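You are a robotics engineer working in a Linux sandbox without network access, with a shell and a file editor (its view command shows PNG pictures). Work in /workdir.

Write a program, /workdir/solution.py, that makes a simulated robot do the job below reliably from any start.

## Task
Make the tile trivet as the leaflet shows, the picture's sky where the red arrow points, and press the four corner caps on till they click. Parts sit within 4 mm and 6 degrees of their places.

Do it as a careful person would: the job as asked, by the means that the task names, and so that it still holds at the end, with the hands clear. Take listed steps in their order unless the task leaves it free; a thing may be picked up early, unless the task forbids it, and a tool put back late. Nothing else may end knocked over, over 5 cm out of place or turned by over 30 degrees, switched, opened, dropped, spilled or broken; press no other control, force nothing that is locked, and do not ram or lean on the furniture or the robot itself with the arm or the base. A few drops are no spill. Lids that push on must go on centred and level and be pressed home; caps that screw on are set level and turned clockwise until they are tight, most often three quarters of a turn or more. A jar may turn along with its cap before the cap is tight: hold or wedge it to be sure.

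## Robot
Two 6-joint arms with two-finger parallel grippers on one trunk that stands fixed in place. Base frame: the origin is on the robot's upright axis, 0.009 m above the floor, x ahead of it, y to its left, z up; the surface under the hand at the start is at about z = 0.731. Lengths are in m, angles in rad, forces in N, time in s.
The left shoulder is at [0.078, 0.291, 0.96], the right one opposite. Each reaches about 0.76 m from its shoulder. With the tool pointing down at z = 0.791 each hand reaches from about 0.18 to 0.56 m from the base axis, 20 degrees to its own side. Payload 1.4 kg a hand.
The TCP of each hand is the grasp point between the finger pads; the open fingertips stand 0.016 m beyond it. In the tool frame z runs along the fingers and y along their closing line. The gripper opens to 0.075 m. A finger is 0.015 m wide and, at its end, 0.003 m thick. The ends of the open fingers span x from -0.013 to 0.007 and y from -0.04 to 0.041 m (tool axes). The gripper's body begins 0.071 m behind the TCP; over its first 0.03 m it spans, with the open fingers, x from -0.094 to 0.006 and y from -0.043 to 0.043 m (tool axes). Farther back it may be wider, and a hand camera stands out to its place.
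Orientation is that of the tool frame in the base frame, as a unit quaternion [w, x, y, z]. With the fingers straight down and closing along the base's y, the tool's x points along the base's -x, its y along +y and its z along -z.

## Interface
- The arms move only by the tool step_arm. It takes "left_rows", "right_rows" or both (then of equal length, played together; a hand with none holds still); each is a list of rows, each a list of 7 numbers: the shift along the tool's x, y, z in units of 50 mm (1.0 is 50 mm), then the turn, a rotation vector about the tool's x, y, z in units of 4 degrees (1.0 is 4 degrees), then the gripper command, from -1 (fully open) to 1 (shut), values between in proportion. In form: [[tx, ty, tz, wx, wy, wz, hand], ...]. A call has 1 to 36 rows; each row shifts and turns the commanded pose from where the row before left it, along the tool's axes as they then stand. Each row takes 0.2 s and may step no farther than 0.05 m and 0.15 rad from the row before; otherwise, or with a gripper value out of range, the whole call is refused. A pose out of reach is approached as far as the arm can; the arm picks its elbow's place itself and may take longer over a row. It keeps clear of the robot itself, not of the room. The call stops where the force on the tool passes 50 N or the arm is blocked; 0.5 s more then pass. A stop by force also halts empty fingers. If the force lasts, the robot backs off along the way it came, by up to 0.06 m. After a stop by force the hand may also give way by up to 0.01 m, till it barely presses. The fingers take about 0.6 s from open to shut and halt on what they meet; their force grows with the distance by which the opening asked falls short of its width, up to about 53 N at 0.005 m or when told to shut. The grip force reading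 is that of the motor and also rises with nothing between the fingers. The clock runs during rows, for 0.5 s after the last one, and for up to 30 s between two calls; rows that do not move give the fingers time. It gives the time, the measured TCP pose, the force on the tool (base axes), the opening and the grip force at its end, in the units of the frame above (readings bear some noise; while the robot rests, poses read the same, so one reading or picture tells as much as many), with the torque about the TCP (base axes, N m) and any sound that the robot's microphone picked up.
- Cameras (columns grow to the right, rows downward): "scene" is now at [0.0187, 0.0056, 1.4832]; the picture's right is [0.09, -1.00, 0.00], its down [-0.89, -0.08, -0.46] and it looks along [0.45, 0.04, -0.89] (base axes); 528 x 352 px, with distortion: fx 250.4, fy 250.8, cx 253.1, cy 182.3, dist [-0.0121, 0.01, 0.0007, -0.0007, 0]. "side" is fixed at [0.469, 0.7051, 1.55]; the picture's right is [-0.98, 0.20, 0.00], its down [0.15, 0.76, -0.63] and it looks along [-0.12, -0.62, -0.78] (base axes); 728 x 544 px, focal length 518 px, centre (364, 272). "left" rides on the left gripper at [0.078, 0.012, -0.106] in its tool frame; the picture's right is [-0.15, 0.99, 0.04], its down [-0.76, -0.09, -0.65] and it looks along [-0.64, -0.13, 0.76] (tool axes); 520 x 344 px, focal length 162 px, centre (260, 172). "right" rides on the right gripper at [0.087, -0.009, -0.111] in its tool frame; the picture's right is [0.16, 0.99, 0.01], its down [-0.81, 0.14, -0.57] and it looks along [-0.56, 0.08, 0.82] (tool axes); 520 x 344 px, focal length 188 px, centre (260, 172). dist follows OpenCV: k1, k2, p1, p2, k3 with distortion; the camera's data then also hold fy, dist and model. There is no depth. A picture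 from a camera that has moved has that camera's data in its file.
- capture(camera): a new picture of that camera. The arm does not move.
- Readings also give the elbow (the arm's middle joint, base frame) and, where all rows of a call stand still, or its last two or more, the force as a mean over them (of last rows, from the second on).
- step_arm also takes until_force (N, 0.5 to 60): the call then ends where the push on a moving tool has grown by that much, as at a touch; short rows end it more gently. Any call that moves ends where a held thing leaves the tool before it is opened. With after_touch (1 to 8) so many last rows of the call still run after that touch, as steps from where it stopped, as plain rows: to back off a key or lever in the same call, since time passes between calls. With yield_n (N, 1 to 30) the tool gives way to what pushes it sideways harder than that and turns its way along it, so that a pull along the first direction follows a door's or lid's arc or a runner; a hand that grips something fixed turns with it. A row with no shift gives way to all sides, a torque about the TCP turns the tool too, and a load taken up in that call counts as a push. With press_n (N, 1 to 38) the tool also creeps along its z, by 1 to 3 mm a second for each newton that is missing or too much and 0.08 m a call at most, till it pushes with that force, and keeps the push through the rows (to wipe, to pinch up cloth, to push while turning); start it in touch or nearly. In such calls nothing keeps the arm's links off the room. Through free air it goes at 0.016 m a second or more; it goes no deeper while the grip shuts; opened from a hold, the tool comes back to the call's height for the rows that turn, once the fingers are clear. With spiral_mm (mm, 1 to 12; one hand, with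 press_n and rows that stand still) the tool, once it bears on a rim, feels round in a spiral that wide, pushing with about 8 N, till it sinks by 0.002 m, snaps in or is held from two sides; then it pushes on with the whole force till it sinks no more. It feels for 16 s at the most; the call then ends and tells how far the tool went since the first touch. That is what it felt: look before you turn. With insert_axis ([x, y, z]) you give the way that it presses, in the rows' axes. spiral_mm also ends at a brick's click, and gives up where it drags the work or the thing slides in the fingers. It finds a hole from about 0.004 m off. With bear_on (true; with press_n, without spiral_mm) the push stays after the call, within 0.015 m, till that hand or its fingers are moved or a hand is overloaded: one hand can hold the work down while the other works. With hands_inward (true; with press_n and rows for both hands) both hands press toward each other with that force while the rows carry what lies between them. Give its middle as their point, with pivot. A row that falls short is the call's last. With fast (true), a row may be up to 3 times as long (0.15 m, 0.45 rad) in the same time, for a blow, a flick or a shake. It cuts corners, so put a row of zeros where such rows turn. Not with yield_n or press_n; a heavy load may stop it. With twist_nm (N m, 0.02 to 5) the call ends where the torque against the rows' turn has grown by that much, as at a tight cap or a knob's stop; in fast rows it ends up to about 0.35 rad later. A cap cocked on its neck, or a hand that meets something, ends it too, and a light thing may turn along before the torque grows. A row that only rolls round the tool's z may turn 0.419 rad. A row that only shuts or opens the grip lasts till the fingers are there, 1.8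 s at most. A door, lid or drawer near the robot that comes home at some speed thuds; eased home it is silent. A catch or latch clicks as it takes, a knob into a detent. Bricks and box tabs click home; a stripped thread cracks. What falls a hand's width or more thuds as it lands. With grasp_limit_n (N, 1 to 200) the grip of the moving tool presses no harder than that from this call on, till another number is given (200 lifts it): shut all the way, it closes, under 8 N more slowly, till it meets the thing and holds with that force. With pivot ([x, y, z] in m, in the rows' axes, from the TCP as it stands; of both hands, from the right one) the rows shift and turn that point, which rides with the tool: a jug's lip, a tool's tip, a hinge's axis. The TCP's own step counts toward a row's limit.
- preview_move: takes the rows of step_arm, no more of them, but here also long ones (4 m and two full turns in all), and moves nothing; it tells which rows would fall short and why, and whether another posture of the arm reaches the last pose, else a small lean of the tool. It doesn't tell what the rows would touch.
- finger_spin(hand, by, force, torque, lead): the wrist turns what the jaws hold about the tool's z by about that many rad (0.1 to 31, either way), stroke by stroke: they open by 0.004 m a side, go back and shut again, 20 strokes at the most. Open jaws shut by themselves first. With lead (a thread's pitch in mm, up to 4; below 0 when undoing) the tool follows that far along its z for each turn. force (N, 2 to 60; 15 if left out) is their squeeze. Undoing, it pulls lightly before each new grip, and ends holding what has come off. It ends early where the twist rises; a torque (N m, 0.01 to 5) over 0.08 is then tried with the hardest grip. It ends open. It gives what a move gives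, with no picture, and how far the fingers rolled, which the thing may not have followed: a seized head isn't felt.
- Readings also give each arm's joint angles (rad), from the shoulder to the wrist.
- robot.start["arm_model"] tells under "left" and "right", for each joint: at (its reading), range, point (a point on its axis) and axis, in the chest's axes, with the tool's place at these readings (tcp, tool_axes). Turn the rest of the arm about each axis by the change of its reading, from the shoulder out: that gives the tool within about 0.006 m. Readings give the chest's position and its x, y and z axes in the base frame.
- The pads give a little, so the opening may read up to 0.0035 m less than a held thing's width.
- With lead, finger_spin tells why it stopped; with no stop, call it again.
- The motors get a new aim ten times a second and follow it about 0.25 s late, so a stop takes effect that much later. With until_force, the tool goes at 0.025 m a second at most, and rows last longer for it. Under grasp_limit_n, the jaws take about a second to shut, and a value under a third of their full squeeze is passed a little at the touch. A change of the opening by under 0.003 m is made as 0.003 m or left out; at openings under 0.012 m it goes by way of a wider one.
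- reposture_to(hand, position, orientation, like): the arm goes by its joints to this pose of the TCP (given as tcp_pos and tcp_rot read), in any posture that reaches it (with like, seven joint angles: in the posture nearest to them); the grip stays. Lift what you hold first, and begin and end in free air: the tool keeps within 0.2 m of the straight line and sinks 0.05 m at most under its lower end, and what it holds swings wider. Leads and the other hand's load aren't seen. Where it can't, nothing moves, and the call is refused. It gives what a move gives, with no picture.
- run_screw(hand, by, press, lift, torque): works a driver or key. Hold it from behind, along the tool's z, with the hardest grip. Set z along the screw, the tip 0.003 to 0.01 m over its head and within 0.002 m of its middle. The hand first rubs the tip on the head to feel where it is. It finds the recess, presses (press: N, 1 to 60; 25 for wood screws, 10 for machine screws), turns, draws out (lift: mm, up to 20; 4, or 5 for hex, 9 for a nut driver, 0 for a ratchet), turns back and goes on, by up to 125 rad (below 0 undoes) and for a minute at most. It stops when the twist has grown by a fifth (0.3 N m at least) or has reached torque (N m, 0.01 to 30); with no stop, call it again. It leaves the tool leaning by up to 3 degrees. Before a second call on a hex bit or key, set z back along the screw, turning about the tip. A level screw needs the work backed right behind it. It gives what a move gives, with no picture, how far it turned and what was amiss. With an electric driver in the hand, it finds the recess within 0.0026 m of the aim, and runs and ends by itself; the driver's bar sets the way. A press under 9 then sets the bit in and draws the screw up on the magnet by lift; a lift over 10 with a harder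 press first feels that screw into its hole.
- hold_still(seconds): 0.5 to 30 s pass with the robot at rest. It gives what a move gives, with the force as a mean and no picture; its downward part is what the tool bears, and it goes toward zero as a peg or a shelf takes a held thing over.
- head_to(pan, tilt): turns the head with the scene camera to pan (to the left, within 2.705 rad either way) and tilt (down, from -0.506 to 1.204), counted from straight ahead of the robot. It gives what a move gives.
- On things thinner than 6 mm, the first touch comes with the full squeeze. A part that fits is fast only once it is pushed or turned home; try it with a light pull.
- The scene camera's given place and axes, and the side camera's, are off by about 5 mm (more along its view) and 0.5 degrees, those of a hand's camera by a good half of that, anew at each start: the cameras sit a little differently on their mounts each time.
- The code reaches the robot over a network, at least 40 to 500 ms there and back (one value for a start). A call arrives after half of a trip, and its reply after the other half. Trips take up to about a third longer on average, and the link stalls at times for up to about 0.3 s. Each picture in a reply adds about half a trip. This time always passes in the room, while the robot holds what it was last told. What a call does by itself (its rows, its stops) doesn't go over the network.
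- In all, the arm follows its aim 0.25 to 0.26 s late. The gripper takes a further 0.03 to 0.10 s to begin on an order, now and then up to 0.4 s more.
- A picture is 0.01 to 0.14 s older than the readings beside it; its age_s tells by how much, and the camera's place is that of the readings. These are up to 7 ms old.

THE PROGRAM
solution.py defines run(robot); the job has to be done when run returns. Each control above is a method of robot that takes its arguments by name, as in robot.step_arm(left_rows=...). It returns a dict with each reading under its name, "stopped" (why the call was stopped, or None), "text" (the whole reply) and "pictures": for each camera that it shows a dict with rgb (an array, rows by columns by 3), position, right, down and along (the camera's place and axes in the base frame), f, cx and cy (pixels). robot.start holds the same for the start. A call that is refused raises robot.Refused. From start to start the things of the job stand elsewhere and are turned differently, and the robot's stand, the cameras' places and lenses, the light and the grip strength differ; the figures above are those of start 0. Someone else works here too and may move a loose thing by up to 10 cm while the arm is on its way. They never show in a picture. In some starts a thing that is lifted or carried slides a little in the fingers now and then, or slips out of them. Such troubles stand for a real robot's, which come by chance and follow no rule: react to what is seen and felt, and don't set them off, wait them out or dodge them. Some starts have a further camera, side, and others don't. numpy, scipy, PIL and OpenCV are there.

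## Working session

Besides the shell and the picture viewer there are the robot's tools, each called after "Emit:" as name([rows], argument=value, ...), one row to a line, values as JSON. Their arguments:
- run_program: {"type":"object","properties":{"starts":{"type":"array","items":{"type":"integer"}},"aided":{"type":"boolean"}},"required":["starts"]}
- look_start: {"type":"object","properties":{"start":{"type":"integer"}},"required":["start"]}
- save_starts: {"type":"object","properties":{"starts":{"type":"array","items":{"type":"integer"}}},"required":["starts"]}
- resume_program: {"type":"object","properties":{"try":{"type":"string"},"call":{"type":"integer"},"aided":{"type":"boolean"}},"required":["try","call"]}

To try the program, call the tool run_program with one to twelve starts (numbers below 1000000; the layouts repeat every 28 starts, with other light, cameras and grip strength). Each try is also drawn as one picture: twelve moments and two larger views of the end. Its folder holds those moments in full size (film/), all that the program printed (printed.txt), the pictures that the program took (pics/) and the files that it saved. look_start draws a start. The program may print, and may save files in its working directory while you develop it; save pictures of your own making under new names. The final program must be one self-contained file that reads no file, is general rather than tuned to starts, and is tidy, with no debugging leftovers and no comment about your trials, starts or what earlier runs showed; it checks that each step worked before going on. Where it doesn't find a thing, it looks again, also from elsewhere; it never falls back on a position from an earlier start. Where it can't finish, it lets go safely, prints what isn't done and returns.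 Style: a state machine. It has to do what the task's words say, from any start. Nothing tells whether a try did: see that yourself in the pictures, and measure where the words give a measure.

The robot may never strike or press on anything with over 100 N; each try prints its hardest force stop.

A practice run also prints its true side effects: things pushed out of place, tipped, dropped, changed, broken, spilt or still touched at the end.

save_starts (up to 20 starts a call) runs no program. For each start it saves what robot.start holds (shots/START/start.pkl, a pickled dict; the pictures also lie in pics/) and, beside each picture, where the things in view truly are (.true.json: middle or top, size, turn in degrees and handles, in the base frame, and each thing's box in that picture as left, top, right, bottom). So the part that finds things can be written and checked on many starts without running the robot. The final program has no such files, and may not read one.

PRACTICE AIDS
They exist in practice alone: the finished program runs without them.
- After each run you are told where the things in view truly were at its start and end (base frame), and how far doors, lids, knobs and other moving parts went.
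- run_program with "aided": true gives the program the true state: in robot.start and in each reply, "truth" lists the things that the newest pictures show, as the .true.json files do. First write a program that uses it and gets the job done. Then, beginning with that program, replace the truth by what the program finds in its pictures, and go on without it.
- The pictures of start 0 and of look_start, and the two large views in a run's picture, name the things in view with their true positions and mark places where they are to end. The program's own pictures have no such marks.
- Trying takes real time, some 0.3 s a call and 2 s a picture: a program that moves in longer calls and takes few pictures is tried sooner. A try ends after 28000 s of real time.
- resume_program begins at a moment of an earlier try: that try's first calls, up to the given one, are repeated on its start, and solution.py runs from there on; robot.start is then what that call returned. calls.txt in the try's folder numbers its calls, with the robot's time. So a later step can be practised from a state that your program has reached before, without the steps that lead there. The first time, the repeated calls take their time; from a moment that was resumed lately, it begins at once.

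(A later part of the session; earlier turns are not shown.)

```bash
cd /workdir && ls -la src dev exp runs | head -120 && wc -l src/*.py && cat src/00* src/10*
```

```text
dev:
total 151008
drwxr-xr-x  2 agent agent     4096 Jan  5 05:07 .
drwxr-xr-x 10 agent agent     4096 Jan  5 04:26 ..
-rw-r--r--  1 agent agent     2174 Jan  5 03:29 b1.py
-rw-r--r--  1 agent agent      893 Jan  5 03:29 b2.py
-rw-r--r--  1 agent agent      939 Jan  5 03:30 b3.py
-rw-r--r--  1 agent agent      586 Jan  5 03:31 b4.py
-rw-r--r--  1 agent agent      671 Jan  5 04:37 c1.py
-rw-r--r--  1 agent agent     4750 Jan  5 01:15 cal.py
-rw-r--r--  1 agent agent 43401156 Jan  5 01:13 cal0.pkl
-rw-r--r--  1 agent agent 43907525 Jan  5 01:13 cal10.pkl
-rw-r--r--  1 agent agent     2361 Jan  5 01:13 cal2.py
-rw-r--r--  1 agent agent 31766712 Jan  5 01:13 cal21.pkl
-rw-r--r--  1 agent agent     1558 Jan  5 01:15 cal3.py
-rw-r--r--  1 agent agent      993 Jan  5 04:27 caps.py
-rw-r--r--  1 agent agent      814 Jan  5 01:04 common.py
-rw-r--r--  1 agent agent 29725122 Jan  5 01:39 d7.pkl
-rw-r--r--  1 agent agent      781 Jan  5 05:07 end.py
-rw-r--r--  1 agent agent     1447 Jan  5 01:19 fine.py
-rw-r--r--  1 agent agent      949 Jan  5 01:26 fine2.py
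-rw-r--r--  1 agent agent      865 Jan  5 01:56 j1.py
-rw-r--r--  1 agent agent     1406 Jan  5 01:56 j2.py
-rw-r--r--  1 agent agent     1436 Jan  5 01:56 j3.py
-rw-r--r--  1 agent agent     1073 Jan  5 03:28 j4.py
-rw-r--r--  1 agent agent      861 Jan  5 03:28 j5.py
-rw-r--r--  1 agent agent      886 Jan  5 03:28 j6.py
-rw-r--r--  1 agent agent  4189486 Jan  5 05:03 k1.pkl
-rw-r--r--  1 agent agent     1719 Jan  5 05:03 k1.py
-rw-r--r--  1 agent agent      604 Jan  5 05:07 k2.py
-rw-r--r--  1 agent agent      840 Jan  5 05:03 k3.py
-rw-r--r--  1 agent agent      231 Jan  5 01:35 lib.py
-rw-r--r--  1 agent agent      736 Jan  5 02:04 m1.py
-rw-r--r--  1 agent agent      610 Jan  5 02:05 m2.py
-rw-r--r--  1 agent agent      899 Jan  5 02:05 m3.py
-rw-r--r--  1 agent agent      473 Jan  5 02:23 m4.py
-rw-r--r--  1 agent agent      748 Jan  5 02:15 m5.py
-rw-r--r--  1 agent agent     1073 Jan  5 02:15 m6.py
-rw-r--r--  1 agent agent  1327232 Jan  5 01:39 pic.npy
-rw-r--r--  1 agent agent     3121 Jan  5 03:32 picture2.txt
-rw-r--r--  1 agent agent     1457 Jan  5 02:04 replay.py
-rw-r--r--  1 agent agent     1784 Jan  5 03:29 rv.py
-rw-r--r--  1 agent agent    29352 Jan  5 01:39 s0.pkl
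-rw-r--r--  1 agent agent    29352 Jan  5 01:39 s10.pkl
-rw-r--r--  1 agent agent    29352 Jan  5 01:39 s21.pkl
-rw-r--r--  1 agent agent      447 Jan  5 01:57 sub.py
-rw-r--r--  1 agent agent      613 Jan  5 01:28 t1.py
-rw-r--r--  1 agent agent     1183 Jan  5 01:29 t2.py
-rw-r--r--  1 agent agent     1657 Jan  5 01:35 t3.py
-rw-r--r--  1 agent agent     1174 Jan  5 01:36 t4.py
-rw-r--r--  1 agent agent     1931 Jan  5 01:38 t5.py
-rw-r--r--  1 agent agent     1505 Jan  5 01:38 t6.py
-rw-r--r--  1 agent agent     1673 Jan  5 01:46 t7.py
-rw-r--r--  1 agent agent     1613 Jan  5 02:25 t8.py
-rw-r--r--  1 agent agent     2799 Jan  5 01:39 tex.py
-rw-r--r--  1 agent agent     1669 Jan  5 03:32 tex2.py
-rw-r--r--  1 agent agent      684 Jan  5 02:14 tr.py
-rw-r--r--  1 agent agent     1773 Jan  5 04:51 w.py

exp:
total 56
drwxr-xr-x  2 agent agent 4096 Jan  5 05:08 .
drwxr-xr-x 10 agent agent 4096 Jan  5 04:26 ..
-rw-r--r--  1 agent agent 3722 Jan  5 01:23 base.py
-rw-r--r--  1 agent agent 1325 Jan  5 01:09 e1.py
-rw-r--r--  1 agent agent 1559 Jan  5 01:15 e2.py
-rw-r--r--  1 agent agent 3828 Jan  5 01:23 e3.py
-rw-r--r--  1 agent agent  851 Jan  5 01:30 e4.py
-rw-r--r--  1 agent agent  852 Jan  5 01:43 e5.py
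-rw-r--r--  1 agent agent 1302 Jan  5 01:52 e6.py
-rw-r--r--  1 agent agent 2611 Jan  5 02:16 e7.py
-rw-r--r--  1 agent agent 3275 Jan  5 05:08 e8.py
-rw-r--r--  1 agent agent  302 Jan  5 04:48 over.py
-rw-r--r--  1 agent agent 5925 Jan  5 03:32 rec.py

runs:
total 192
drwxr-xr-x 48 agent agent 4096 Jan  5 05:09 .
drwxr-xr-x 10 agent agent 4096 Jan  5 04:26 ..
drwxr-xr-x  4 agent agent 4096 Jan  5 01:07 003_start0
drwxr-xr-x  4 agent agent 4096 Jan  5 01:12 004_start0
drwxr-xr-x  4 agent agent 4096 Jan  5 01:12 004_start10
drwxr-xr-x  4 agent agent 4096 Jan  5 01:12 004_start21
drwxr-xr-x  4 agent agent 4096 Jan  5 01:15 005_start10
drwxr-xr-x  4 agent agent 4096 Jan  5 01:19 005_start21
drwxr-xr-x  4 agent agent 4096 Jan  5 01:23 006_start21
drwxr-xr-x  4 agent agent 4096 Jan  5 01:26 007_start21
drwxr-xr-x  4 agent agent 4096 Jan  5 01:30 008_start21
drwxr-xr-x  4 agent agent 4096 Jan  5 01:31 009_start21
drwxr-xr-x  4 agent agent 4096 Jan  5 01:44 010_start21
drwxr-xr-x  5 agent agent 4096 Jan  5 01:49 011_start15
drwxr-xr-x  4 agent agent 4096 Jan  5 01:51 012_start15
drwxr-xr-x  4 agent agent 4096 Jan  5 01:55 013_start15
drwxr-xr-x  5 agent agent 4096 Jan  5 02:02 014_start15
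drwxr-xr-x  5 agent agent 4096 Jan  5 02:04 014_start21
drwxr-xr-x  5 agent agent 4096 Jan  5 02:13 015_start15
drwxr-xr-x  4 agent agent 4096 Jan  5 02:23 016_start15
drwxr-xr-x  5 agent agent 4096 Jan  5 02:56 017_start0
drwxr-xr-x  5 agent agent 4096 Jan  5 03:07 017_start18
drwxr-xr-x  5 agent agent 4096 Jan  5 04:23 018_start13
drwxr-xr-x  5 agent agent 4096 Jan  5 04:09 018_start18
drwxr-xr-x  5 agent agent 4096 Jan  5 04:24 018_start3
drwxr-xr-x  5 agent agent 4096 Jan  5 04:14 018_start5
drwxr-xr-x  4 agent agent 4096 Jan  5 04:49 019_start1
drwxr-xr-x  4 agent agent 4096 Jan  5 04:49 019_start11
drwxr-xr-x  4 agent agent 4096 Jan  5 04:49 019_start12
drwxr-xr-x  4 agent agent 4096 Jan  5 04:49 019_start14
drwxr-xr-x  4 agent agent 4096 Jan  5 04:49 019_start2
drwxr-xr-x  4 agent agent 4096 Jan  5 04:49 019_start4
drwxr-xr-x  4 agent agent 4096 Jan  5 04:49 019_start6
drwxr-xr-x  4 agent agent 4096 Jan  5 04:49 019_start7
drwxr-xr-x  4 agent agent 4096 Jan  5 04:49 019_start8
drwxr-xr-x  4 agent agent 4096 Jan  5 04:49 019_start9
drwxr-xr-x  4 agent agent 4096 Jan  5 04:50 020_start16
drwxr-xr-x  4 agent agent 4096 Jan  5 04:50 020_start17
drwxr-xr-x  4 agent agent 4096 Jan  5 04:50 020_start19
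drwxr-xr-x  4 agent agent 4096 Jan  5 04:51 020_start20
drwxr-xr-x  4 agent agent 4096 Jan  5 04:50 020_start22
drwxr-xr-x  4 agent agent 4096 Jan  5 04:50 020_start23
drwxr-xr-x  4 agent agent 4096 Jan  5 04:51 020_start24
   25 src/00_head.py
  136 src/10_geometry.py
   57 src/20_picture.py
  152 src/22_shapes.py
  182 src/30_vision.py
  190 src/40_arm.py
  215 src/50_table.py
  207 src/60_plan.py
  150 src/70_skills.py
  192 src/75_build.py
  242 src/80_job.py
    3 src/90_run.py
 1751 total
"""Builds the tile trivet with a two-armed robot.

The scene camera finds the parts; the hand cameras measure them closely and, by looking at
the board, also tell how far the arms truly are from their readings. A state machine
(class Job) works through the leaflet's steps and checks each one before the next.

Poses are 4x4 matrices in the base frame; most helpers take whole stacks of them.
"""
import collections
import copy

import cv2
import numpy as np
from scipy import ndimage
from scipy.optimize import least_squares
from scipy.spatial.transform import Rotation

MM = 0.001
DEG = np.pi / 180
X, Y, Z = 0, 1, 2
UP = np.array([0.0, 0.0, 1.0])


class Setback(Exception):
    """A step did not work out; the job lets go, looks again and retries."""
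# ---------------------------------------------------------------- geometry

def shift(x=0.0, y=0.0, z=0.0):
    place = np.stack(np.broadcast_arrays(x, y, z), -1)
    pose = np.tile(np.eye(4), place.shape[:-1] + (1, 1))
    pose[..., :3, 3] = place
    return pose


def spin(axis, angle):
    pose = np.tile(np.eye(4), np.shape(angle) + (1, 1))
    i, j = (axis + 1) % 3, (axis + 2) % 3
    pose[..., i, i] = pose[..., j, j] = np.cos(angle)
    pose[..., j, i] = np.sin(angle)
    pose[..., i, j] = -np.sin(angle)
    return pose


def level(x, y, z, yaw):
    return shift(x, y, z) @ spin(Z, yaw)


def raised(pose, height):
    return shift(z=height) @ pose


def inverse(pose):
    return np.linalg.inv(pose)


def origin(pose):
    return pose[..., :3, 3]


def heading(pose):
    return np.arctan2(pose[..., 1, 0], pose[..., 0, 0])


def wrapped(angle):
    return (angle + np.pi) % (2 * np.pi) - np.pi


def length(vector):
    return np.linalg.norm(vector, axis=-1)


def carried(pose, points):
    """Points (n x 3) given in the pose's frame, in the frame that the pose is given in."""
    return points @ np.swapaxes(pose[..., :3, :3], -1, -2) + pose[..., None, :3, 3]


def from_twist(twist):
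    """The pose for a shift and a rotation vector."""
    pose = shift(*twist[:3])
    pose[:3, :3] = Rotation.from_rotvec(twist[3:]).as_matrix()
    return pose


def between(start, end):
    """The shift and rotation vector that lead from start to end, in the axes of start."""
    step = inverse(start) @ end
    return np.concatenate([origin(step), Rotation.from_matrix(step[..., :3, :3]).as_rotvec()], -1)


def straight(start, end):
    """Poses along the straight line from start to end."""
    whole = between(start, end)
    return np.array([start @ from_twist(share * whole) for share in np.linspace(0.1, 1, 10)])


def combinations(*choices):
    """One flat array for each list of choices; together they run through all combinations."""
    return [grid.ravel() for grid in np.meshgrid(*choices, indexing="ij")]


# ---------------------------------------------------------------- kinematics

SHOULDERS = {"left": np.array([0.06, 0.3, 0.96]), "right": np.array([0.06, -0.3, 0.96])}
CRANK, UPPER_ARM, FOREARM, WRIST_LINK, ELBOW_BEND = 0.02, 0.264, 0.2522, 0.074, 0.2402
WRIST = shift(-0.044, 0, -0.1663)
DOWN = spin(Y, np.pi)
JOINTS_LOW = np.array([-2.5, -1.5, 0.42, -1.5, -1.5, -2.02])
JOINTS_HIGH = np.array([2.5, 2.0, 3.0, 1.5, 1.5, 2.02])
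BACKLASH = 0.12 * DEG
# Likely size of an arm's errors: joint offsets, sag, the camera's mount and the arm's own mount.
OFFSETS, SAG, CAMERA_MOUNT, ARM_MOUNT = slice(0, 6), slice(6, 10), slice(10, 16), slice(16, 22)
ERROR_SPREAD = np.repeat([0.02, 0.05, 0.03, 0.003, 0.005, 0.005, 0.02, 0.001],
                         [4, 2, 4, 3, 3, 3, 2, 1])


def forward(side, joints):
    """The tool's pose at these joint angles."""
    q = np.moveaxis(joints, -1, 0)
    return (shift(*SHOULDERS[side]) @ spin(Z, q[0]) @ shift(CRANK)
            @ spin(Y, q[1]) @ shift(z=UPPER_ARM)
            @ spin(Y, q[2] - ELBOW_BEND) @ shift(z=FOREARM)
            @ spin(Y, q[3] + ELBOW_BEND) @ shift(z=WRIST_LINK)
            @ DOWN @ spin(X, q[4]) @ spin(Z, q[5]) @ DOWN @ inverse(WRIST))


def backward(side, pose, straightest=ELBOW_BEND):
    """The joint angles for a tool pose; out of reach, the tool falls short at the same height."""
    x, y, z = np.moveaxis(origin(pose @ WRIST) - SHOULDERS[side], -1, 0)
    swing = np.arctan2(y, x)
    hand = spin(Z, -swing) @ pose @ DOWN
    pitch = np.arctan2(hand[..., 0, 2], hand[..., 2, 2])
    out = np.hypot(x, y) - CRANK + WRIST_LINK * np.sin(pitch)
    up = z + WRIST_LINK * np.cos(pitch)
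    cosine = (out ** 2 + up ** 2 - UPPER_ARM ** 2 - FOREARM ** 2) / (2 * UPPER_ARM * FOREARM)
    excess = np.maximum(cosine - np.cos(straightest - ELBOW_BEND), 0)
    out = np.sqrt(np.maximum(out ** 2 - 2 * UPPER_ARM * FOREARM * excess, 0))
    elbow = np.arccos(np.clip(cosine - excess, -1, 1))
    lift = np.arctan2(out, up) - np.arctan2(FOREARM * np.sin(elbow),
                                            UPPER_ARM + FOREARM * np.cos(elbow))
    return np.stack([swing, lift, elbow + ELBOW_BEND, pitch + np.pi - lift - elbow - ELBOW_BEND,
                     -np.arcsin(hand[..., 1, 2]),
                     np.arctan2(hand[..., 1, 0], hand[..., 1, 1])], -1)


def joint_errors(joints, errors):
    """True minus read joint angles: a fixed offset each, and sag under the arm's weight."""
    q = np.moveaxis(joints, -1, 0)
    wrist = 0.12 * np.sin(q[1] + q[2] + q[3]) * np.cos(q[4])
    elbow = wrist + 0.5 * np.sin(q[1] + q[2] - ELBOW_BEND)
    shoulder = elbow + 0.9 * np.sin(q[1])
    sag = np.zeros_like(joints)
    sag[..., 1:5] = np.stack([shoulder, elbow, wrist, 0.12 * np.sin(q[4])], -1) * errors[SAG]
    return errors[OFFSETS] + sag


def arm_mount(side, errors):
    return shift(*SHOULDERS[side]) @ from_twist(errors[ARM_MOUNT]) @ shift(*-SHOULDERS[side])


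def true_pose(side, joints, errors):
    return arm_mount(side, errors) @ forward(side, joints + joint_errors(joints, errors))
```

```bash
cd /workdir && cat src/20* src/22*
```

```text
# ---------------------------------------------------------------- the kit

# The trivet's picture, sky up: 4 x 3 tiles of 16 x 16 letters.
PICTURE = """
---y--y--y------------------------------------------------------
---y-yyyy-----------------------rRryM--------------------:------
y--yYYYYY--yy-----------------RPrRRPrR=----------------:WWW.----
-yyYYYYYYYy:--------==------MRrWRRRrWrRM--------------:.WWWW.:--
--yYYYYYYYy-----------------RRWWRRRRWWRR-------------:WWWWWWW.::
yyYYYYYYYYPyyy::::--::-----RRrWWRRRRWWrRR-------::-:-:WWWWWWWW::
--YYYYYYYYy::::::::::::::::RRWWPRRRRWWrRR-------:::::::......:::
--yYYYYYYYy--:::::::::::::yRRWWPRRRRPWPRR-------::::::::::::::::
-yyYYYYYYPyy::::::::::::::rRRWWPRRRRPWPRR---::::::::::::::::::::
y--yYYYYP:::y:::WW.:::::::rRRWWPRRRRPWPRR--:::::::::::::::::::::
:--y--y:yy:::::WWWWW:::::::RRWWPRRRRWWrRR::::::::::-:--:::::::::
:-yy--y::y:::.WWWWWWW.:::::rRrWWRRRRWWRRr:::::::::::-:::::::::::
::y:::y::::::WWWWWWWW.::::::RRWWRRRrWPRR::::::::::::::::::::::::
::::::y::::::.WWWWWWW.::::::rRPWRRRrWrRy:::::::::::::::::----:::
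:::::::::::::::..........:::.RrWRRRrWRR:::::::::::::::::::::.:::
::::::::::::::::.............rRWrRRPPR::::::::::................
...............................RPRRWRr::::::::::................
........WW.....................rWRRPR:::::::::::................
.......WWWW....................:.rrry::::::::::.................
......WWWWWW.......................::::................RR.......
......M.W.MM:......................:...........:......RRRR......
....-MMM:MMMM:.......:M:........BBBg..........:G.....RRRRRR.....
...:MMMMMMMMMM:.....:MMM:.......BBBg..........gF...rRRRRRRRRr...
..:MMMMMMMMMMMM:...-MMMMM:......BBBg..........GF..rRRRRRRRRRRr..
.:MMMMMMMMMMMMMM:.MMMMMMMM:...................GF.ygWWWWWWWWWWggg
:MMMMMMMMMMMMMMMMMMMMMMMMMMM................ygFFgggW..WWWW..Wggg
MMMMMMMMMMMMMMMMMMMMMMMMMMMMM............ygggGFFgggW==WPPW~=Wggg
MMMMMMMMMMMMMMMMMMMMMMMMMMMMMM.........ygggGgGFFGggW::WBBW::Wggg
MMMMMMMMMMMMMMMMMMMMMMMMMMMMMMM.....yggggggFggGFgggWWWWBBWWWWggg
MMMMMMMMMMMMMMMMMMMMMMMM:MMMMMMM..ygggggggGFGGGggggWWWWBBWWWWgGG
MMMMMMMMMMMMMMMMMMMMMMMM.MMMMMMMMggGGGGGGGFFFGGGGGGggggPPggggGGG
=======================M..=====MGGGGGGGGGGFFFGGGGGGGGGyPPGGGGGGG
=================----=PgWW.----=GGGGGGGGGGFFFFGGGGGGGgyygGGGGGGG
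=====================yYgWWW-=====GGGGGGGGGFFFGGGGGGGGgPygGggGGGG
=====================YYgWWWW=======~GGGGGGFFFGGGGGGGGyPyGgPPgGGG
====================yYYgWWWW:========~GGGFFFFFGGGGGGgPPyGgPPgGGG
=~===~~=~~==~~=~====YYYgWWWWW-========GGGFFFFFGGGGGGyPPgGGggGGGG
~B~~~~~~~~~~~~~~===PYYYgWWWWW.========~GGFFFFFFGGGGgyPPgGGGGGGGG
~B~F~~~~~~~~:RM~==yYYYYgWWWWWW-=======~GGGFFFFGGGGGyPPyGGGGGGGGG
~BFB~~~~~~~~.M~~==PYYYYgWWWWWW.=~=====~GGFFFFFGGGGyPPPgGGGgPgGGG
~~~BBF~~~~~~.-~~==MMMMM~========~~~~~~~GFFFFFFFGGyPPPyGGGGgYPGGG
~~~~BF~~-:.:.-~~=RRRRRRRRRRRRRM=~~~~~~~~FFFFFFFFyPPPygGGGGgggGGG
~~~~~~~.WWWWW.~~=MRRRRRRRRRRRR==~~~~~~~GGGGBGGGgPPPPgGGGGGGGGGGG
~~~~~~~.WWWWWW~~~~RRRRRRRRRRR~==~~~~~~GGGGGBGGgPPPPyGGgBBGGGGgGG
~~~~~~~~-...:~~~~~~MMMMMMMMMM~~~~~~~~GGGGGGFGgPPPPygGGBRBgGGBBBg
~~~~~~~~~~~~~~~~~~~~~~~~~~~~~~~~~~~GGGGGGGGGgPPPPPgGGGgBgGGGBRBg
~~~~~~~~~~~~~~~~~~~~~~~~~~~~~~~~~~GGGGGGGGGgPPPPPyGGGGGGGGGGgBgG
~~~~~~~~~~~~~~~~~~~~~~~~~~~~~~~~~GGGGGGGGGgPPPPPygGGGGGGGGGGGGGg
"""
PALETTE = {".": (165, 196, 208), ":": (118, 168, 198), "-": (82, 146, 186), "=": (50, 108, 148),
           "~": (40, 80, 116), "W": (232, 230, 216), "Y": (222, 172, 25), "y": (160, 168, 115),
           "R": (196, 48, 40), "M": (92, 85, 124), "G": (70, 128, 46), "g": (100, 156, 63),
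           "F": (38, 74, 40), "P": (208, 178, 112), "B": (92, 55, 35), "r": (212, 135, 118)}
TABLE, WHITE, BEIGE, RED = (125, 130, 122), (235, 232, 222), (224, 208, 178), (195, 55, 45)
WOOD, BRASS = (125, 78, 52), (165, 125, 55)
ARROW = np.array([[0, 54.8], [-31.3, 7.25], [-11.8, 7.25], [-11.8, -50.5],
                  [11.8, -50.5], [11.8, 7.25], [31.3, 7.25]])
CORNERS = np.array([[-1, 1], [1, 1], [1, -1], [-1, -1]])
PEGS = CORNERS * [107.0, 83.0]
FIELD, GRID, TILE_WIDTH = np.array([96.8, 72.8]), 48.4, 47.7
BOARD_HEIGHT, PEG_HEIGHT, RAIL_HEIGHT, TILE_HEIGHT = 14, 22, 14, 10
CAP_PROFILE = [(8, 0), (8, 8.5), (5.2, 11.5)]


def box(half_x, half_y, bottom, top, x=0, y=0):
    return [[x - half_x, y - half_y, bottom], [x + half_x, y + half_y, top]]


def grown(boxes, margin):
    return boxes + np.array([[-margin], [margin]])


def stroke(start, end, z=0, drawn=False):
    """Edge samples along a line: point, direction, and whether it is a thin drawn line."""
    run = np.subtract(end, start)
    span = length(run)
    return [[*(start + run * at / span), z, *run / span, 0, drawn]
            for at in np.linspace(2, span - 2, int(span / 3) + 1)]


def outline(corners, z=0):
    return sum((stroke(a, b, z) for a, b in zip(corners, np.roll(corners, 1, 0))), [])


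def circle(radius, z, x=0, count=24):
    return [[x + radius * np.cos(a), radius * np.sin(a), z, -np.sin(a), np.cos(a), 0, False]
            for a in np.arange(count) * 2 * np.pi / count]


def clear_of(edges, boxes):
    """The edge samples that do not lie against the side of one of the boxes."""
    near, points = boxes + MM * np.array([[-1.3, -1.3, 0.5], [1.3, 1.3, 0.5]]), edges[:, None, :3]
    return edges[~((points > near[:, 0]) & (points < near[:, 1])).all(2).any(1)]


class Shape:
    """A kind of part: its bulk as boxes, its edges, and its look from above.

    It is described in nominal millimetres and kept in metres, at the kit's scale.
    """

    def __init__(self, kind, scale, boxes, edges, face, rim=6):
        self.kind, self.unit = kind, scale * MM
        self.boxes = np.array(boxes) * self.unit
        self.edges = np.array(edges) * np.repeat([self.unit, 1], [3, 4])
        self.face = face * self.unit
        self.size = self.boxes[:, 1].max(0)
        self.underside = np.c_[tuple(combinations(np.linspace(-1, 1, 13), [-1, 0, 1], 0))] * self.size
        columns, rows = 2 * np.int32(np.round(self.size[:2] / self.unit) + rim)
        self.look = np.full((rows, columns, 3), TABLE, np.float32)
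        self.middle = np.array([columns - 1, rows - 1]) / 2
        self.radius = length(self.middle) * self.unit

    def paint(self, corners, colour):
        inside = corners - 0.5 * np.sign(corners) + self.middle
        cv2.fillPoly(self.look, [np.int32(np.round(inside))], colour)

    def pattern(self, turn, cell, half):
        """The look, turned and resampled, as zero-mean tones, and the weight of each cell."""
        warp = cv2.getRotationMatrix2D(self.middle, -turn / DEG, self.unit / cell)
        warp[:, 2] += half - self.middle
        size = (2 * half + 1,) * 2
        soft = cv2.GaussianBlur(self.look, (0, 0), 0.75 * cell / self.unit)
        pattern = tones(cv2.warpAffine(soft, warp, size, borderMode=cv2.BORDER_REPLICATE))
        pattern[..., 1:] = cv2.GaussianBlur(pattern, (0, 0), 0.9)[..., 1:]  # cameras smear colour
        weight = cv2.warpAffine(np.ones(soft.shape[:2], np.float32), warp, size)
        return pattern - np.tensordot(weight, pattern) / weight.sum(), weight

    def joined(self, other, slot):
        """This shape with another one built in, square to its axes; a seam is no edge."""
        whole, edges = copy.copy(self), other.edges
        if other.kind == "cap":
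            slot, edges = shift(*origin(slot)), edges[:0]
        boxes = np.sort(carried(slot, other.boxes), 1)
        edges = np.c_[carried(slot, edges[:, :3]), edges[:, 3:6] @ slot[:3, :3].T, edges[:, 6:]]
        whole.boxes = np.r_[self.boxes, boxes]
        whole.edges = np.r_[clear_of(self.edges, boxes), clear_of(edges, self.boxes)]
        whole.face += 0.2 * (other.face - whole.face)
        warp = cv2.getRotationMatrix2D(other.middle, -heading(slot) / DEG, 1)
        warp[:, 2] += self.middle - other.middle + origin(slot)[:2] / self.unit
        look = cv2.warpAffine(other.look, warp, self.look.shape[1::-1], flags=cv2.INTER_NEAREST,
                              borderValue=TABLE)
        whole.look = np.where((look == TABLE).all(2, keepdims=True), self.look, look)
        return whole

    def excerpt(self, other, slot):
        """The other shape as it looks in its slot in this one, with its surroundings."""
        piece = copy.copy(other)
        piece.look = cv2.getRectSubPix(self.look, other.look.shape[1::-1],
                                       self.middle + origin(slot)[:2] / self.unit)
        return piece

    def edges_from(self, eye):
        """The edge samples that an eye at this point of the shape's frame sees."""
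        points = self.edges[:, :3]
        if self.kind == "cap":
            shadow = (points - eye)[:, :2] / (eye - points)[:, 2:]
            return self.edges[cv2.convexHull(shadow.astype(np.float32), returnPoints=False)[:, 0]]
        return self.edges[~shaded(eye, points, grown(self.boxes, -0.2 * MM))]


def board_shape(scale):
    rim, field = CORNERS * [121, 97], CORNERS * [96.5, 72.4]
    lines = sum([stroke((x, -72), (x, 72), drawn=True) for x in (-GRID, 0, GRID)]
                + [stroke((-96, y), (96, y), drawn=True) for y in (-GRID / 2, GRID / 2)], [])
    lines = [s for s in lines if cv2.pointPolygonTest(np.float32(ARROW), s[:2], True) < -4]
    boxes = [box(121, 97, -BOARD_HEIGHT, 0)] + [box(3, 3, 0, PEG_HEIGHT, *peg) for peg in PEGS]
    edges = outline(rim) + outline(rim, -BOARD_HEIGHT) + outline(field) + outline(ARROW) + lines
    shape = Shape("board", scale, boxes, edges, 0, rim=12)
    for corners, colour in (rim, WHITE), (field, BEIGE), (ARROW, RED):
        shape.paint(corners, colour)
    return shape


def rail_shape(scale, long):
    """A long rail has its half laps on top, a short one below."""
    hole, lap = (PEGS[1, 0], RAIL_HEIGHT) if long else (PEGS[1, 1], RAIL_HEIGHT / 2)
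    whole, middle = CORNERS * [hole + 10, 9.8], CORNERS * [hole - 10.3, 9.8]
    edges = outline(whole if long else middle, RAIL_HEIGHT)
    for end in -1, 1:
        edges += circle(3.4, lap, end * hole) + stroke(*middle[:2] * end)
        if not long:
            corners = CORNERS * [10, 9.8] * end + [end * hole, 0]
            edges += sum((stroke(a, b, lap) for a, b in zip(corners, corners[1:])), [])
    boxes = [box(*middle[1], 0, RAIL_HEIGHT), box(*whole[1], lap - RAIL_HEIGHT / 2, lap)]
    shape = Shape("rail", scale, boxes, edges, RAIL_HEIGHT, rim=10)
    shape.paint(whole, WOOD)
    return shape


def tile_shape(scale, row, column):
    shape = Shape("tile", scale, [box(23.9, 23.9, 0, TILE_HEIGHT)],
                  outline(CORNERS * 23.45, TILE_HEIGHT), TILE_HEIGHT)
    lines = PICTURE.split()[16 * row:16 * row + 16]
    face = [[PALETTE[letter] for letter in line[16 * column:16 * column + 16]] for line in lines]
    shape.look[6:-6, 6:-6] = np.kron(face[::-1], np.ones((3, 3, 1)))
    return shape


def cap_shape(scale):
    radius, height = np.max(CAP_PROFILE, 0)
    edges = sum((circle(*ring, count=48) for ring in CAP_PROFILE), [])
    shape = Shape("cap", scale, [box(radius, radius, 0, height)], edges, height / 2, rim=8)
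    shape.paint(np.array(circle(radius + 0.5, 0))[:, :2], BRASS)
    return shape
```

```bash
cd /workdir && cat src/30*
```

```text
# ---------------------------------------------------------------- vision

PLATFORM = MM * np.array(box(174, 455, 775, 855))  # the robot's own, which overhangs the table
# How far a pose may lie from its guess (x, y, z, roll, pitch, yaw).
ON_TABLE = np.array([5 * MM, 5 * MM, 1 * MM, 0.2 * DEG, 0.2 * DEG, 4 * DEG])
IN_HAND = np.array([3 * MM, 1 * MM, 0.7 * MM, 0.2 * DEG, 1 * DEG, 0.5 * DEG])
OUTLINE_ONLY = np.array([1, 1, 0.06, 0.5, 0.1, 0.02])  # a cap's outline tells little but x and y


def tones(rgb):
    """Brightness and two colour contrasts, in which exposure and colour cast are offsets."""
    mix = np.array([[0.2, 1.0, 0.5], [0.2, -1.0, 0.5], [0.2, 0.0, -1.0]], np.float32)
    return np.log(np.asarray(rgb, np.float32) + 25) @ mix


def shaded(eye, points, boxes):
    """Which points have one of the boxes between them and the eye."""
    steps = (boxes - points[:, None, None]) / (eye - points + 1e-12)[:, None, None]
    enter, leave = steps.min(2).max(-1), steps.max(2).min(-1)
    return ((enter < leave) & (leave > 0) & (enter < 1)).any(1)


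class View:
    """A picture without lens distortion, and the pose of its camera."""

    def __init__(self, picture, pose):
        self.pose = pose
        self.focal = picture["f"]
        self.centre = np.array([picture["cx"], picture["cy"]]) - 0.5
        self.rgb = np.asarray(picture["rgb"], np.float32)
        if picture.get("dist") is not None:
            plain = np.array([[self.focal, 0, self.centre[0]], [0, self.focal, self.centre[1]],
                              [0, 0, 1]])
            lens = plain.copy()
            lens[1, 1] = picture["fy"]
            maps = cv2.initUndistortRectifyMap(lens, np.asarray(picture["dist"]), None, plain,
                                               self.rgb.shape[1::-1], cv2.CV_32FC1)
            self.rgb = cv2.remap(self.rgb, *maps, cv2.INTER_CUBIC).clip(0, 255)
        self.clear = np.pad(np.ones(np.subtract(self.rgb.shape[:2], 6), np.uint8), 3)
        self.blank(np.c_[tuple(combinations(*np.linspace(*PLATFORM, 25).T))])

    def pixels(self, points):
        local = carried(inverse(self.pose), points)
        return local[..., :2] / np.maximum(local[..., 2:], 1e-3) * self.focal + self.centre

    def blank(self, points):
        """Leaves out what lies behind the hull of these points."""
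        ahead = points[carried(inverse(self.pose), points)[:, 2] > 0.01]
        if len(ahead):
            cv2.fillConvexPoly(self.clear, cv2.convexHull(np.int32(self.pixels(ahead).round())), 0)

    def shows(self, points):
        spots = self.pixels(points).astype(np.float32)
        seen = cv2.remap(self.clear, spots.reshape(-1, spots.shape[-2], 2), None, cv2.INTER_NEAREST)
        return seen.reshape(spots.shape[:-1]) > 0

    def colours(self, spots):
        return cv2.remap(self.rgb, spots.astype(np.float32), None, cv2.INTER_LINEAR,
                         borderMode=cv2.BORDER_REPLICATE)

    def from_above(self, plane, xs, ys):
        """The picture laid onto a plane (columns along its x), and which cells it covers."""
        points = carried(plane, np.dstack(np.meshgrid(xs, ys, 0.0)))
        return self.colours(self.pixels(points)), self.shows(points)

    def likeness(self, shape, pose, reach, turns, cell):
        """How well the shape's top matches on a grid of places round a pose, at its best turn.

        Returns the places, their scores (1 is perfect) and their turns, in the pose's frame.
        """
        half = int(shape.radius / cell) + 1
        xs, ys = (cell * np.arange(-n, n + 1) for n in half + np.int32(np.ones(2) * reach / cell))
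        rgb, seen = self.from_above(pose @ shift(z=shape.face), xs, ys)
        picture = tones(cv2.GaussianBlur(rgb, (0, 0), 0.6))
        seen = np.float32(seen)[..., None]
        picture *= seen

        def total(layers, kernel):
            return cv2.filter2D(layers, -1, kernel)[half:-half, half:-half]

        scores = []
        for turn in turns:
            pattern, weight = shape.pattern(turn, cell, half)
            weighted = pattern * weight[..., None]
            power = (weighted * pattern).sum(2)
            sums = total(np.dstack([picture, (picture ** 2).sum(2), seen]), weight)
            mine, area = sums[..., :3], sums[..., 4] + 1e-3
            its = np.dstack([total(seen, layer) for layer in cv2.split(weighted)])
            common = cv2.matchTemplate(picture, weighted, cv2.TM_CCORR) - (mine * its).sum(2) / area
            my_energy = sums[..., 3] - (mine ** 2).sum(2) / area
            its_energy = total(seen, power) - (its ** 2).sum(2) / area
            scores.append(2 * common / (my_energy + 0.7 * its_energy + 0.3 * power.sum()))
        places = np.dstack(np.meshgrid(xs[half:-half], ys[half:-half], 0.0))
        return (places.reshape(-1, 3), np.max(scores, 0).ravel(),
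                np.asarray(turns)[np.argmax(scores, 0)].ravel())

    def search(self, shape, pose, reach, turns, cell):
        """The best match near a pose, and its score."""
        places, scores, turns = self.likeness(shape, pose, reach, turns, cell)
        best = scores.argmax()
        return pose @ level(*places[best], turns[best]), scores[best]

    def visible_edges(self, shape, pose, others=()):
        """The edge samples in sight; others are (shape, pose) pairs that may hide some."""
        edges = shape.edges_from(origin(inverse(pose) @ self.pose))
        points = carried(pose, edges[:, :3])
        visible = self.shows(points)
        for other, place in others:
            visible &= ~shaded(origin(inverse(place) @ self.pose),
                               carried(inverse(place), points), grown(other.boxes, 1.5 * MM))
        return edges[visible]

    def project(self, pose, edges):
        """The pixel of each edge sample and the direction across the edge there."""
        spots = self.pixels(carried(pose, edges[:, :3]))
        along = self.pixels(carried(pose, edges[:, :3] + 1e-4 * edges[:, 3:6])) - spots
        return spots, along[..., ::-1] * [1, -1] / length(along)[..., None]

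    def choose(self, shape, poses):
        """Of poses close together, the one whose edges lie on the strongest contrasts."""
        edges = self.visible_edges(shape, poses[len(poses) // 2])
        if not len(edges):
            return poses[len(poses) // 2]
        spots, normals = self.project(poses, edges)
        one, other = (np.sqrt(self.colours(spots + side * normals) + 25) for side in (-1, 1))
        return poses[np.tanh(length(one - other) / 2).sum(1).argmax()]

    def trace(self, pose, edges, radius):
        """Looks across each edge sample for the edge; gives pixels, normals and what was found."""
        spots, normals = self.project(pose, edges)
        offsets = np.arange(-radius - 3, radius + 3.1, 0.5)
        profile = np.sqrt(self.colours(spots[:, None] + offsets[:, None] * normals[:, None]) + 25)
        step = length(ndimage.gaussian_filter1d(profile, 1.4, 1, order=1))
        line = 3 * ndimage.gaussian_filter1d(profile.mean(2), 1.4, 1, order=2, truncate=6)
        strength, offsets = np.where(edges[:, 6:] > 0, line, step)[:, 5:-5], offsets[6:-6]
        before, here, after = strength[:, :-2], strength[:, 1:-1], strength[:, 2:]
        peaks = (here > before) & (here >= after) & (here > 0.08)
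        merit = peaks * np.sqrt(np.abs(here)) * np.exp(-(offsets / radius) ** 2)
        pick = np.arange(len(edges)), merit.argmax(1)
        bend = np.minimum(before - 2 * here + after, -1e-9)
        found = offsets[pick[1]] + (0.25 * (before - after) / bend)[pick].clip(-0.25, 0.25)
        return spots + found[:, None] * normals, normals, peaks[pick]

    def fit(self, shape, guess, spread, others=(), radii=(2, 1.5)):
        """Moves the shape's edges onto the picture's, keeping near the guess by its spread.

        Returns the pose and the share of the visible edges that agree with it.
        """
        pose, stiffness = guess, np.asarray(spread) ** -2.0
        for radius in radii:
            edges = self.visible_edges(shape, pose, others)
            if len(edges) < 6:
                return guess, 0.0
            spots, normals, found = self.trace(pose, edges, radius)
            for _ in range(5):
                relative = inverse(self.pose) @ pose
                local = carried(relative, edges[:, :3])
                miss = ((spots - self.pixels(carried(pose, edges[:, :3]))) * normals).sum(1)
                slope = np.c_[normals, -(normals * local[:, :2]).sum(1) / local[:, 2]]
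                slope = self.focal / local[:, 2:] * slope @ relative[:3, :3]
                slope = np.c_[slope, np.cross(edges[:, :3], slope)]
                weighted = slope.T * found / (1 + (4 * miss / radius) ** 2) / 0.5
                pose = pose @ from_twist(np.linalg.solve(
                    weighted @ slope + np.diag(stiffness),
                    weighted @ miss - stiffness * between(guess, pose)))
        return pose, np.sum(found & (np.abs(miss) < 0.7)) / max(len(edges), 0.12 * len(shape.edges))

    def measure(self, shape, guess, others=(), spread=ON_TABLE):
        """The pose of a thing that lies within some millimetres of the guess, and how well it fits."""
        fine, wide = np.arange(-3, 4) * MM, np.arange(-9, 10, 1.5) * MM
        x, y, turn = combinations(*{"board": (wide, wide), "rail": (wide, fine)}.get(shape.kind, (fine, fine)),
                                  np.arange(-2, 3) * 1.2 * MM / max(shape.size[0], 0.05))
        return self.fit(shape, self.choose(shape, guess @ level(x, y, 0, turn)),
                        spread * (OUTLINE_ONLY if shape.kind == "cap" else 1), others,
                        (3, 2, 2) if shape.kind == "board" else (2, 1.5))


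def camera_pose(picture):
    pose = shift(*picture["position"])
    axes = np.column_stack([picture["right"], picture["down"], picture["along"]])
    pose[:3, :3] = Rotation.from_matrix(axes).as_matrix()
    return pose
```

```bash
cd /workdir && cat src/40*
```

```text
# ---------------------------------------------------------------- the arms

TIP = shift(z=0.016)
WIDEST = 0.075
ROW_UNITS = np.repeat([0.05, 4 * DEG], 3)
LOST_MOTION = np.array([0.0052, 0.0055, 0.001, 0.001, 0.0033, 0.002])  # to friction and play
STIFFNESS = np.array([70, 70, 70, 10, 10, 10])  # of the joints, in N m per rad
FINGER = MM * np.array([[9, -1.5, 17], [-9, -1.5, 17], [9, 5, 17], [9, 14, -15], [9, 34, -52],
                        [9, 34, -72], [-90, -1.5, -72]])
PALM = MM * np.array([[8, 70, -58], [8, -70, -58], [0, 60, -160], [0, -60, -160]])


def hand_at(spot, tilt=0.0, roll=0.0):
    """The tool pose with the fingertips at a spot, closing along its y, leaning along its x."""
    return spot @ spin(X, roll) @ spin(Y, -np.asarray(tilt)) @ DOWN @ inverse(TIP)


class Arm:
    """One arm with its gripper and camera. Its poses are true ones, not readings."""

    def __init__(self, robot, side):
        self.robot, self.side = robot, side
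        self.errors = np.zeros(len(ERROR_SPREAD))
        self.swing, self.lead, self.windup = 0.0, np.zeros(6), np.zeros(6)
        self.note(robot.start)
        self.opening, self.clicked = self.width, False
        self.load = self.hold = None  # the part in the fingers, and its pose in the tool's frame

    def note(self, reply):
        w, x, y, z = reply[self.side + "_tcp_rot"]
        self.reading = shift(*reply[self.side + "_tcp_pos"])
        self.reading[:3, :3] = Rotation.from_quat([x, y, z, w]).as_matrix()
        self.joints = backward(self.side, self.reading)
        # The first joint's link trails its motor by the play in the gear.
        self.swing = np.clip(self.swing, self.joints[0] - BACKLASH, self.joints[0] + BACKLASH)
        self.joints[0] = self.swing
        self.width = reply[self.side + "_width"]

    @property
    def pose(self):
        return true_pose(self.side, self.joints, self.errors)

    def joints_for(self, pose):
        straightest = JOINTS_LOW[2] + max(self.errors[2], 0)
        joints = backward(self.side, inverse(arm_mount(self.side, self.errors)) @ pose, straightest)
        return joints - joint_errors(joints - joint_errors(joints, self.errors), self.errors)

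    def reaches(self, pose, margin=0.06):
        joints, margin = self.joints_for(pose), margin * np.array([1, 1, 3, 1, 1, 1])
        return ((joints > JOINTS_LOW + margin) & (joints < JOINTS_HIGH - margin)).all(-1)

    def play(self, steps):
        """Sends steps (shift and turn in the tool's axes) as rows; returns the last reply."""
        rows = [[*(step / ROW_UNITS).tolist(), float(1 - 2 * min(self.opening / WIDEST, 1))]
                for step in steps]
        for first in range(0, len(rows), 36):
            reply = self.robot.step_arm(**{self.side + "_rows": rows[first:first + 36]})
            self.note(reply)
            self.clicked |= any(sound in str(reply.get("heard")) for sound in ("snap", "click"))
            if reply["stopped"]:
                self.lead = self.windup = np.zeros(6)
                raise Setback(reply["stopped"])
        return reply

    def drive(self, joints):
        """Sends a row for each set of joint angles, aiming ahead by the motion that gets lost."""
        aims = [self.joints + self.lead]
        for before, after in zip([self.joints, *joints], joints):
            self.lead = np.clip(self.lead + 1.5 * (after - before), -LOST_MOTION, LOST_MOTION)
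            aims.append(after + self.lead)
        aims = forward(self.side, np.array(aims))
        return self.play(between(aims[:-1], aims[1:]))

    def follow(self, path, stride):
        """Moves through closely spaced poses, slowing down toward the last."""
        joints = np.r_[[self.joints], self.joints_for(path).clip(JOINTS_LOW, JOINTS_HIGH)]
        poses = forward(self.side, joints)
        steps = between(poses[:-1], poses[1:])
        rows = np.r_[0, np.cumsum(np.maximum(length(steps[:, :3]) / stride, length(steps[:, 3:]) / 0.11))]
        left = np.r_[np.arange(int(rows[-1]), 0, -1), 0.3, 0]
        marks = rows[-1] - left[left <= rows[-1]]
        return self.drive(np.column_stack([np.interp(marks, rows, joint) for joint in joints.T]))

    def go(self, goal, stride=0.012):
        """Moves along a straight line."""
        self.follow(straight(self.pose, goal), stride)

    def route(self, goal):
        """Poses on a direct way to the goal that keeps off the arm's own column."""
        shoulder = SHOULDERS[self.side]
        poses = true_pose(self.side, np.linspace(self.joints, self.joints_for(goal), 60), self.errors)
        swung = origin(poses) - shoulder
        x, y, z = np.linspace(swung[0], swung[-1], len(poses)).T
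        radius = np.maximum(np.hypot(x, y), np.minimum(length(swung[:, :2]), 0.3))
        bearing = np.arctan2(y, x)
        poses = spin(Z, bearing - np.arctan2(swung[:, 1], swung[:, 0])) @ poses
        poses[:, :3, 3] = shoulder + np.c_[radius * np.cos(bearing), radius * np.sin(bearing), z]
        return poses

    def settle(self, goal, tolerance, most_strain=0.025):
        """Goes to the goal and takes up what the soft joints leave over.

        Returns the strain: how far beyond the goal that has put the aim.
        """
        strain = np.zeros(3)
        self.go(goal)
        for attempt in range(6):
            miss = origin(goal) - origin(self.pose)
            if length(miss) < tolerance * (1 + 0.15 * attempt):
                break
            strain += miss
            if length(strain) > most_strain:
                raise Setback("something is in the hand's way")
            self.go(goal)
        return strain

    def nudge(self, vector, stride=0.005):
        """Shifts the aim by a vector; against something, that makes a light push."""
        return self.follow(straight(self.pose, shift(*vector) @ self.pose), stride)

    def stir(self, radius):
        """Leads the aim round a level spiral, out and back in."""
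        angle = np.linspace(0, 4 * np.pi, 60)
        out = radius * np.sin(angle / 4)
        self.follow(shift(out * np.cos(angle), out * np.sin(angle)) @ self.pose, 0.005)

    def press(self, force):
        """Winds the joints up so that the resting fingertips bear straight down with this force."""
        tips = origin(forward(self.side, self.joints + 1e-4 * np.eye(7, 6)) @ TIP)
        windup = force * (tips[6, 2] - tips[:6, 2]) / 1e-4 / STIFFNESS
        rows = int(np.abs(windup - self.windup).sum() / 0.04) + 3
        aims = forward(self.side, self.joints + np.linspace(self.windup, windup, rows))
        self.windup = windup
        self.play(np.r_[between(aims[:-1], aims[1:]), np.zeros((1, 6))])

    def press_home(self):
        """Bears down harder and harder until there is a click, and tells whether there was."""
        for force in range(10, 46, 5):
            if not self.clicked:
                self.press(force)
        self.press(0)
        return self.clicked

    def grip(self, opening):
        self.opening = opening
        self.play(np.zeros((2, 6)))

    def holds(self):
        return self.load is not None and self.width > 2 * self.load.shape.size[1] - 4 * MM

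    def look(self):
        picture = self.robot.capture(camera=self.side)["pictures"][self.side]
        self.mount = inverse(self.reading) @ camera_pose(picture)
        pose = self.pose
        view = View(picture, pose @ self.mount @ from_twist(self.errors[CAMERA_MOUNT]))
        for hand in 1, -1:
            view.blank(carried(pose, (FINGER + [0, self.width / 2, 0]) * [1, hand, 1]))
        view.blank(carried(pose, PALM))
        return view


def calibrate(sightings, board):
    """Finds the arms' errors from their views of the resting board.

    A sighting holds an arm's joints, its camera mount and the board's pose in that camera.
    Returns the board's true pose and the factor by which the kit is larger than assumed.
    """
    arms = list(sightings)
    spread = np.r_[0.012, 0.012, 0.02, 0.008, 0.03, np.tile(ERROR_SPREAD, len(arms))]
    noise = np.repeat([0.35 * MM, 0.09 * DEG], 3)

    def unpack(values):
        values = values * spread
        return board @ level(*values[:4]), 1 + values[4], values[5:].reshape(len(arms), -1)

    def misfit(values):
        place, factor, all_errors = unpack(values)
        misses = [values]
        for arm, errors in zip(arms, all_errors):
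            joints, mounts, seen = (np.array(column) for column in zip(*sightings[arm]))
            seen[:, :3, 3] *= factor
            camera = true_pose(arm.side, joints, errors) @ mounts @ from_twist(errors[CAMERA_MOUNT])
            misses += list(between(place, camera @ seen) / noise)
        return np.concatenate(misses)

    place, factor, all_errors = unpack(least_squares(misfit, 0 * spread, loss="soft_l1", f_scale=2,
                                                     ftol=1e-5).x)
    for arm, errors in zip(arms, all_errors):
        arm.errors = errors
    return place, factor
```

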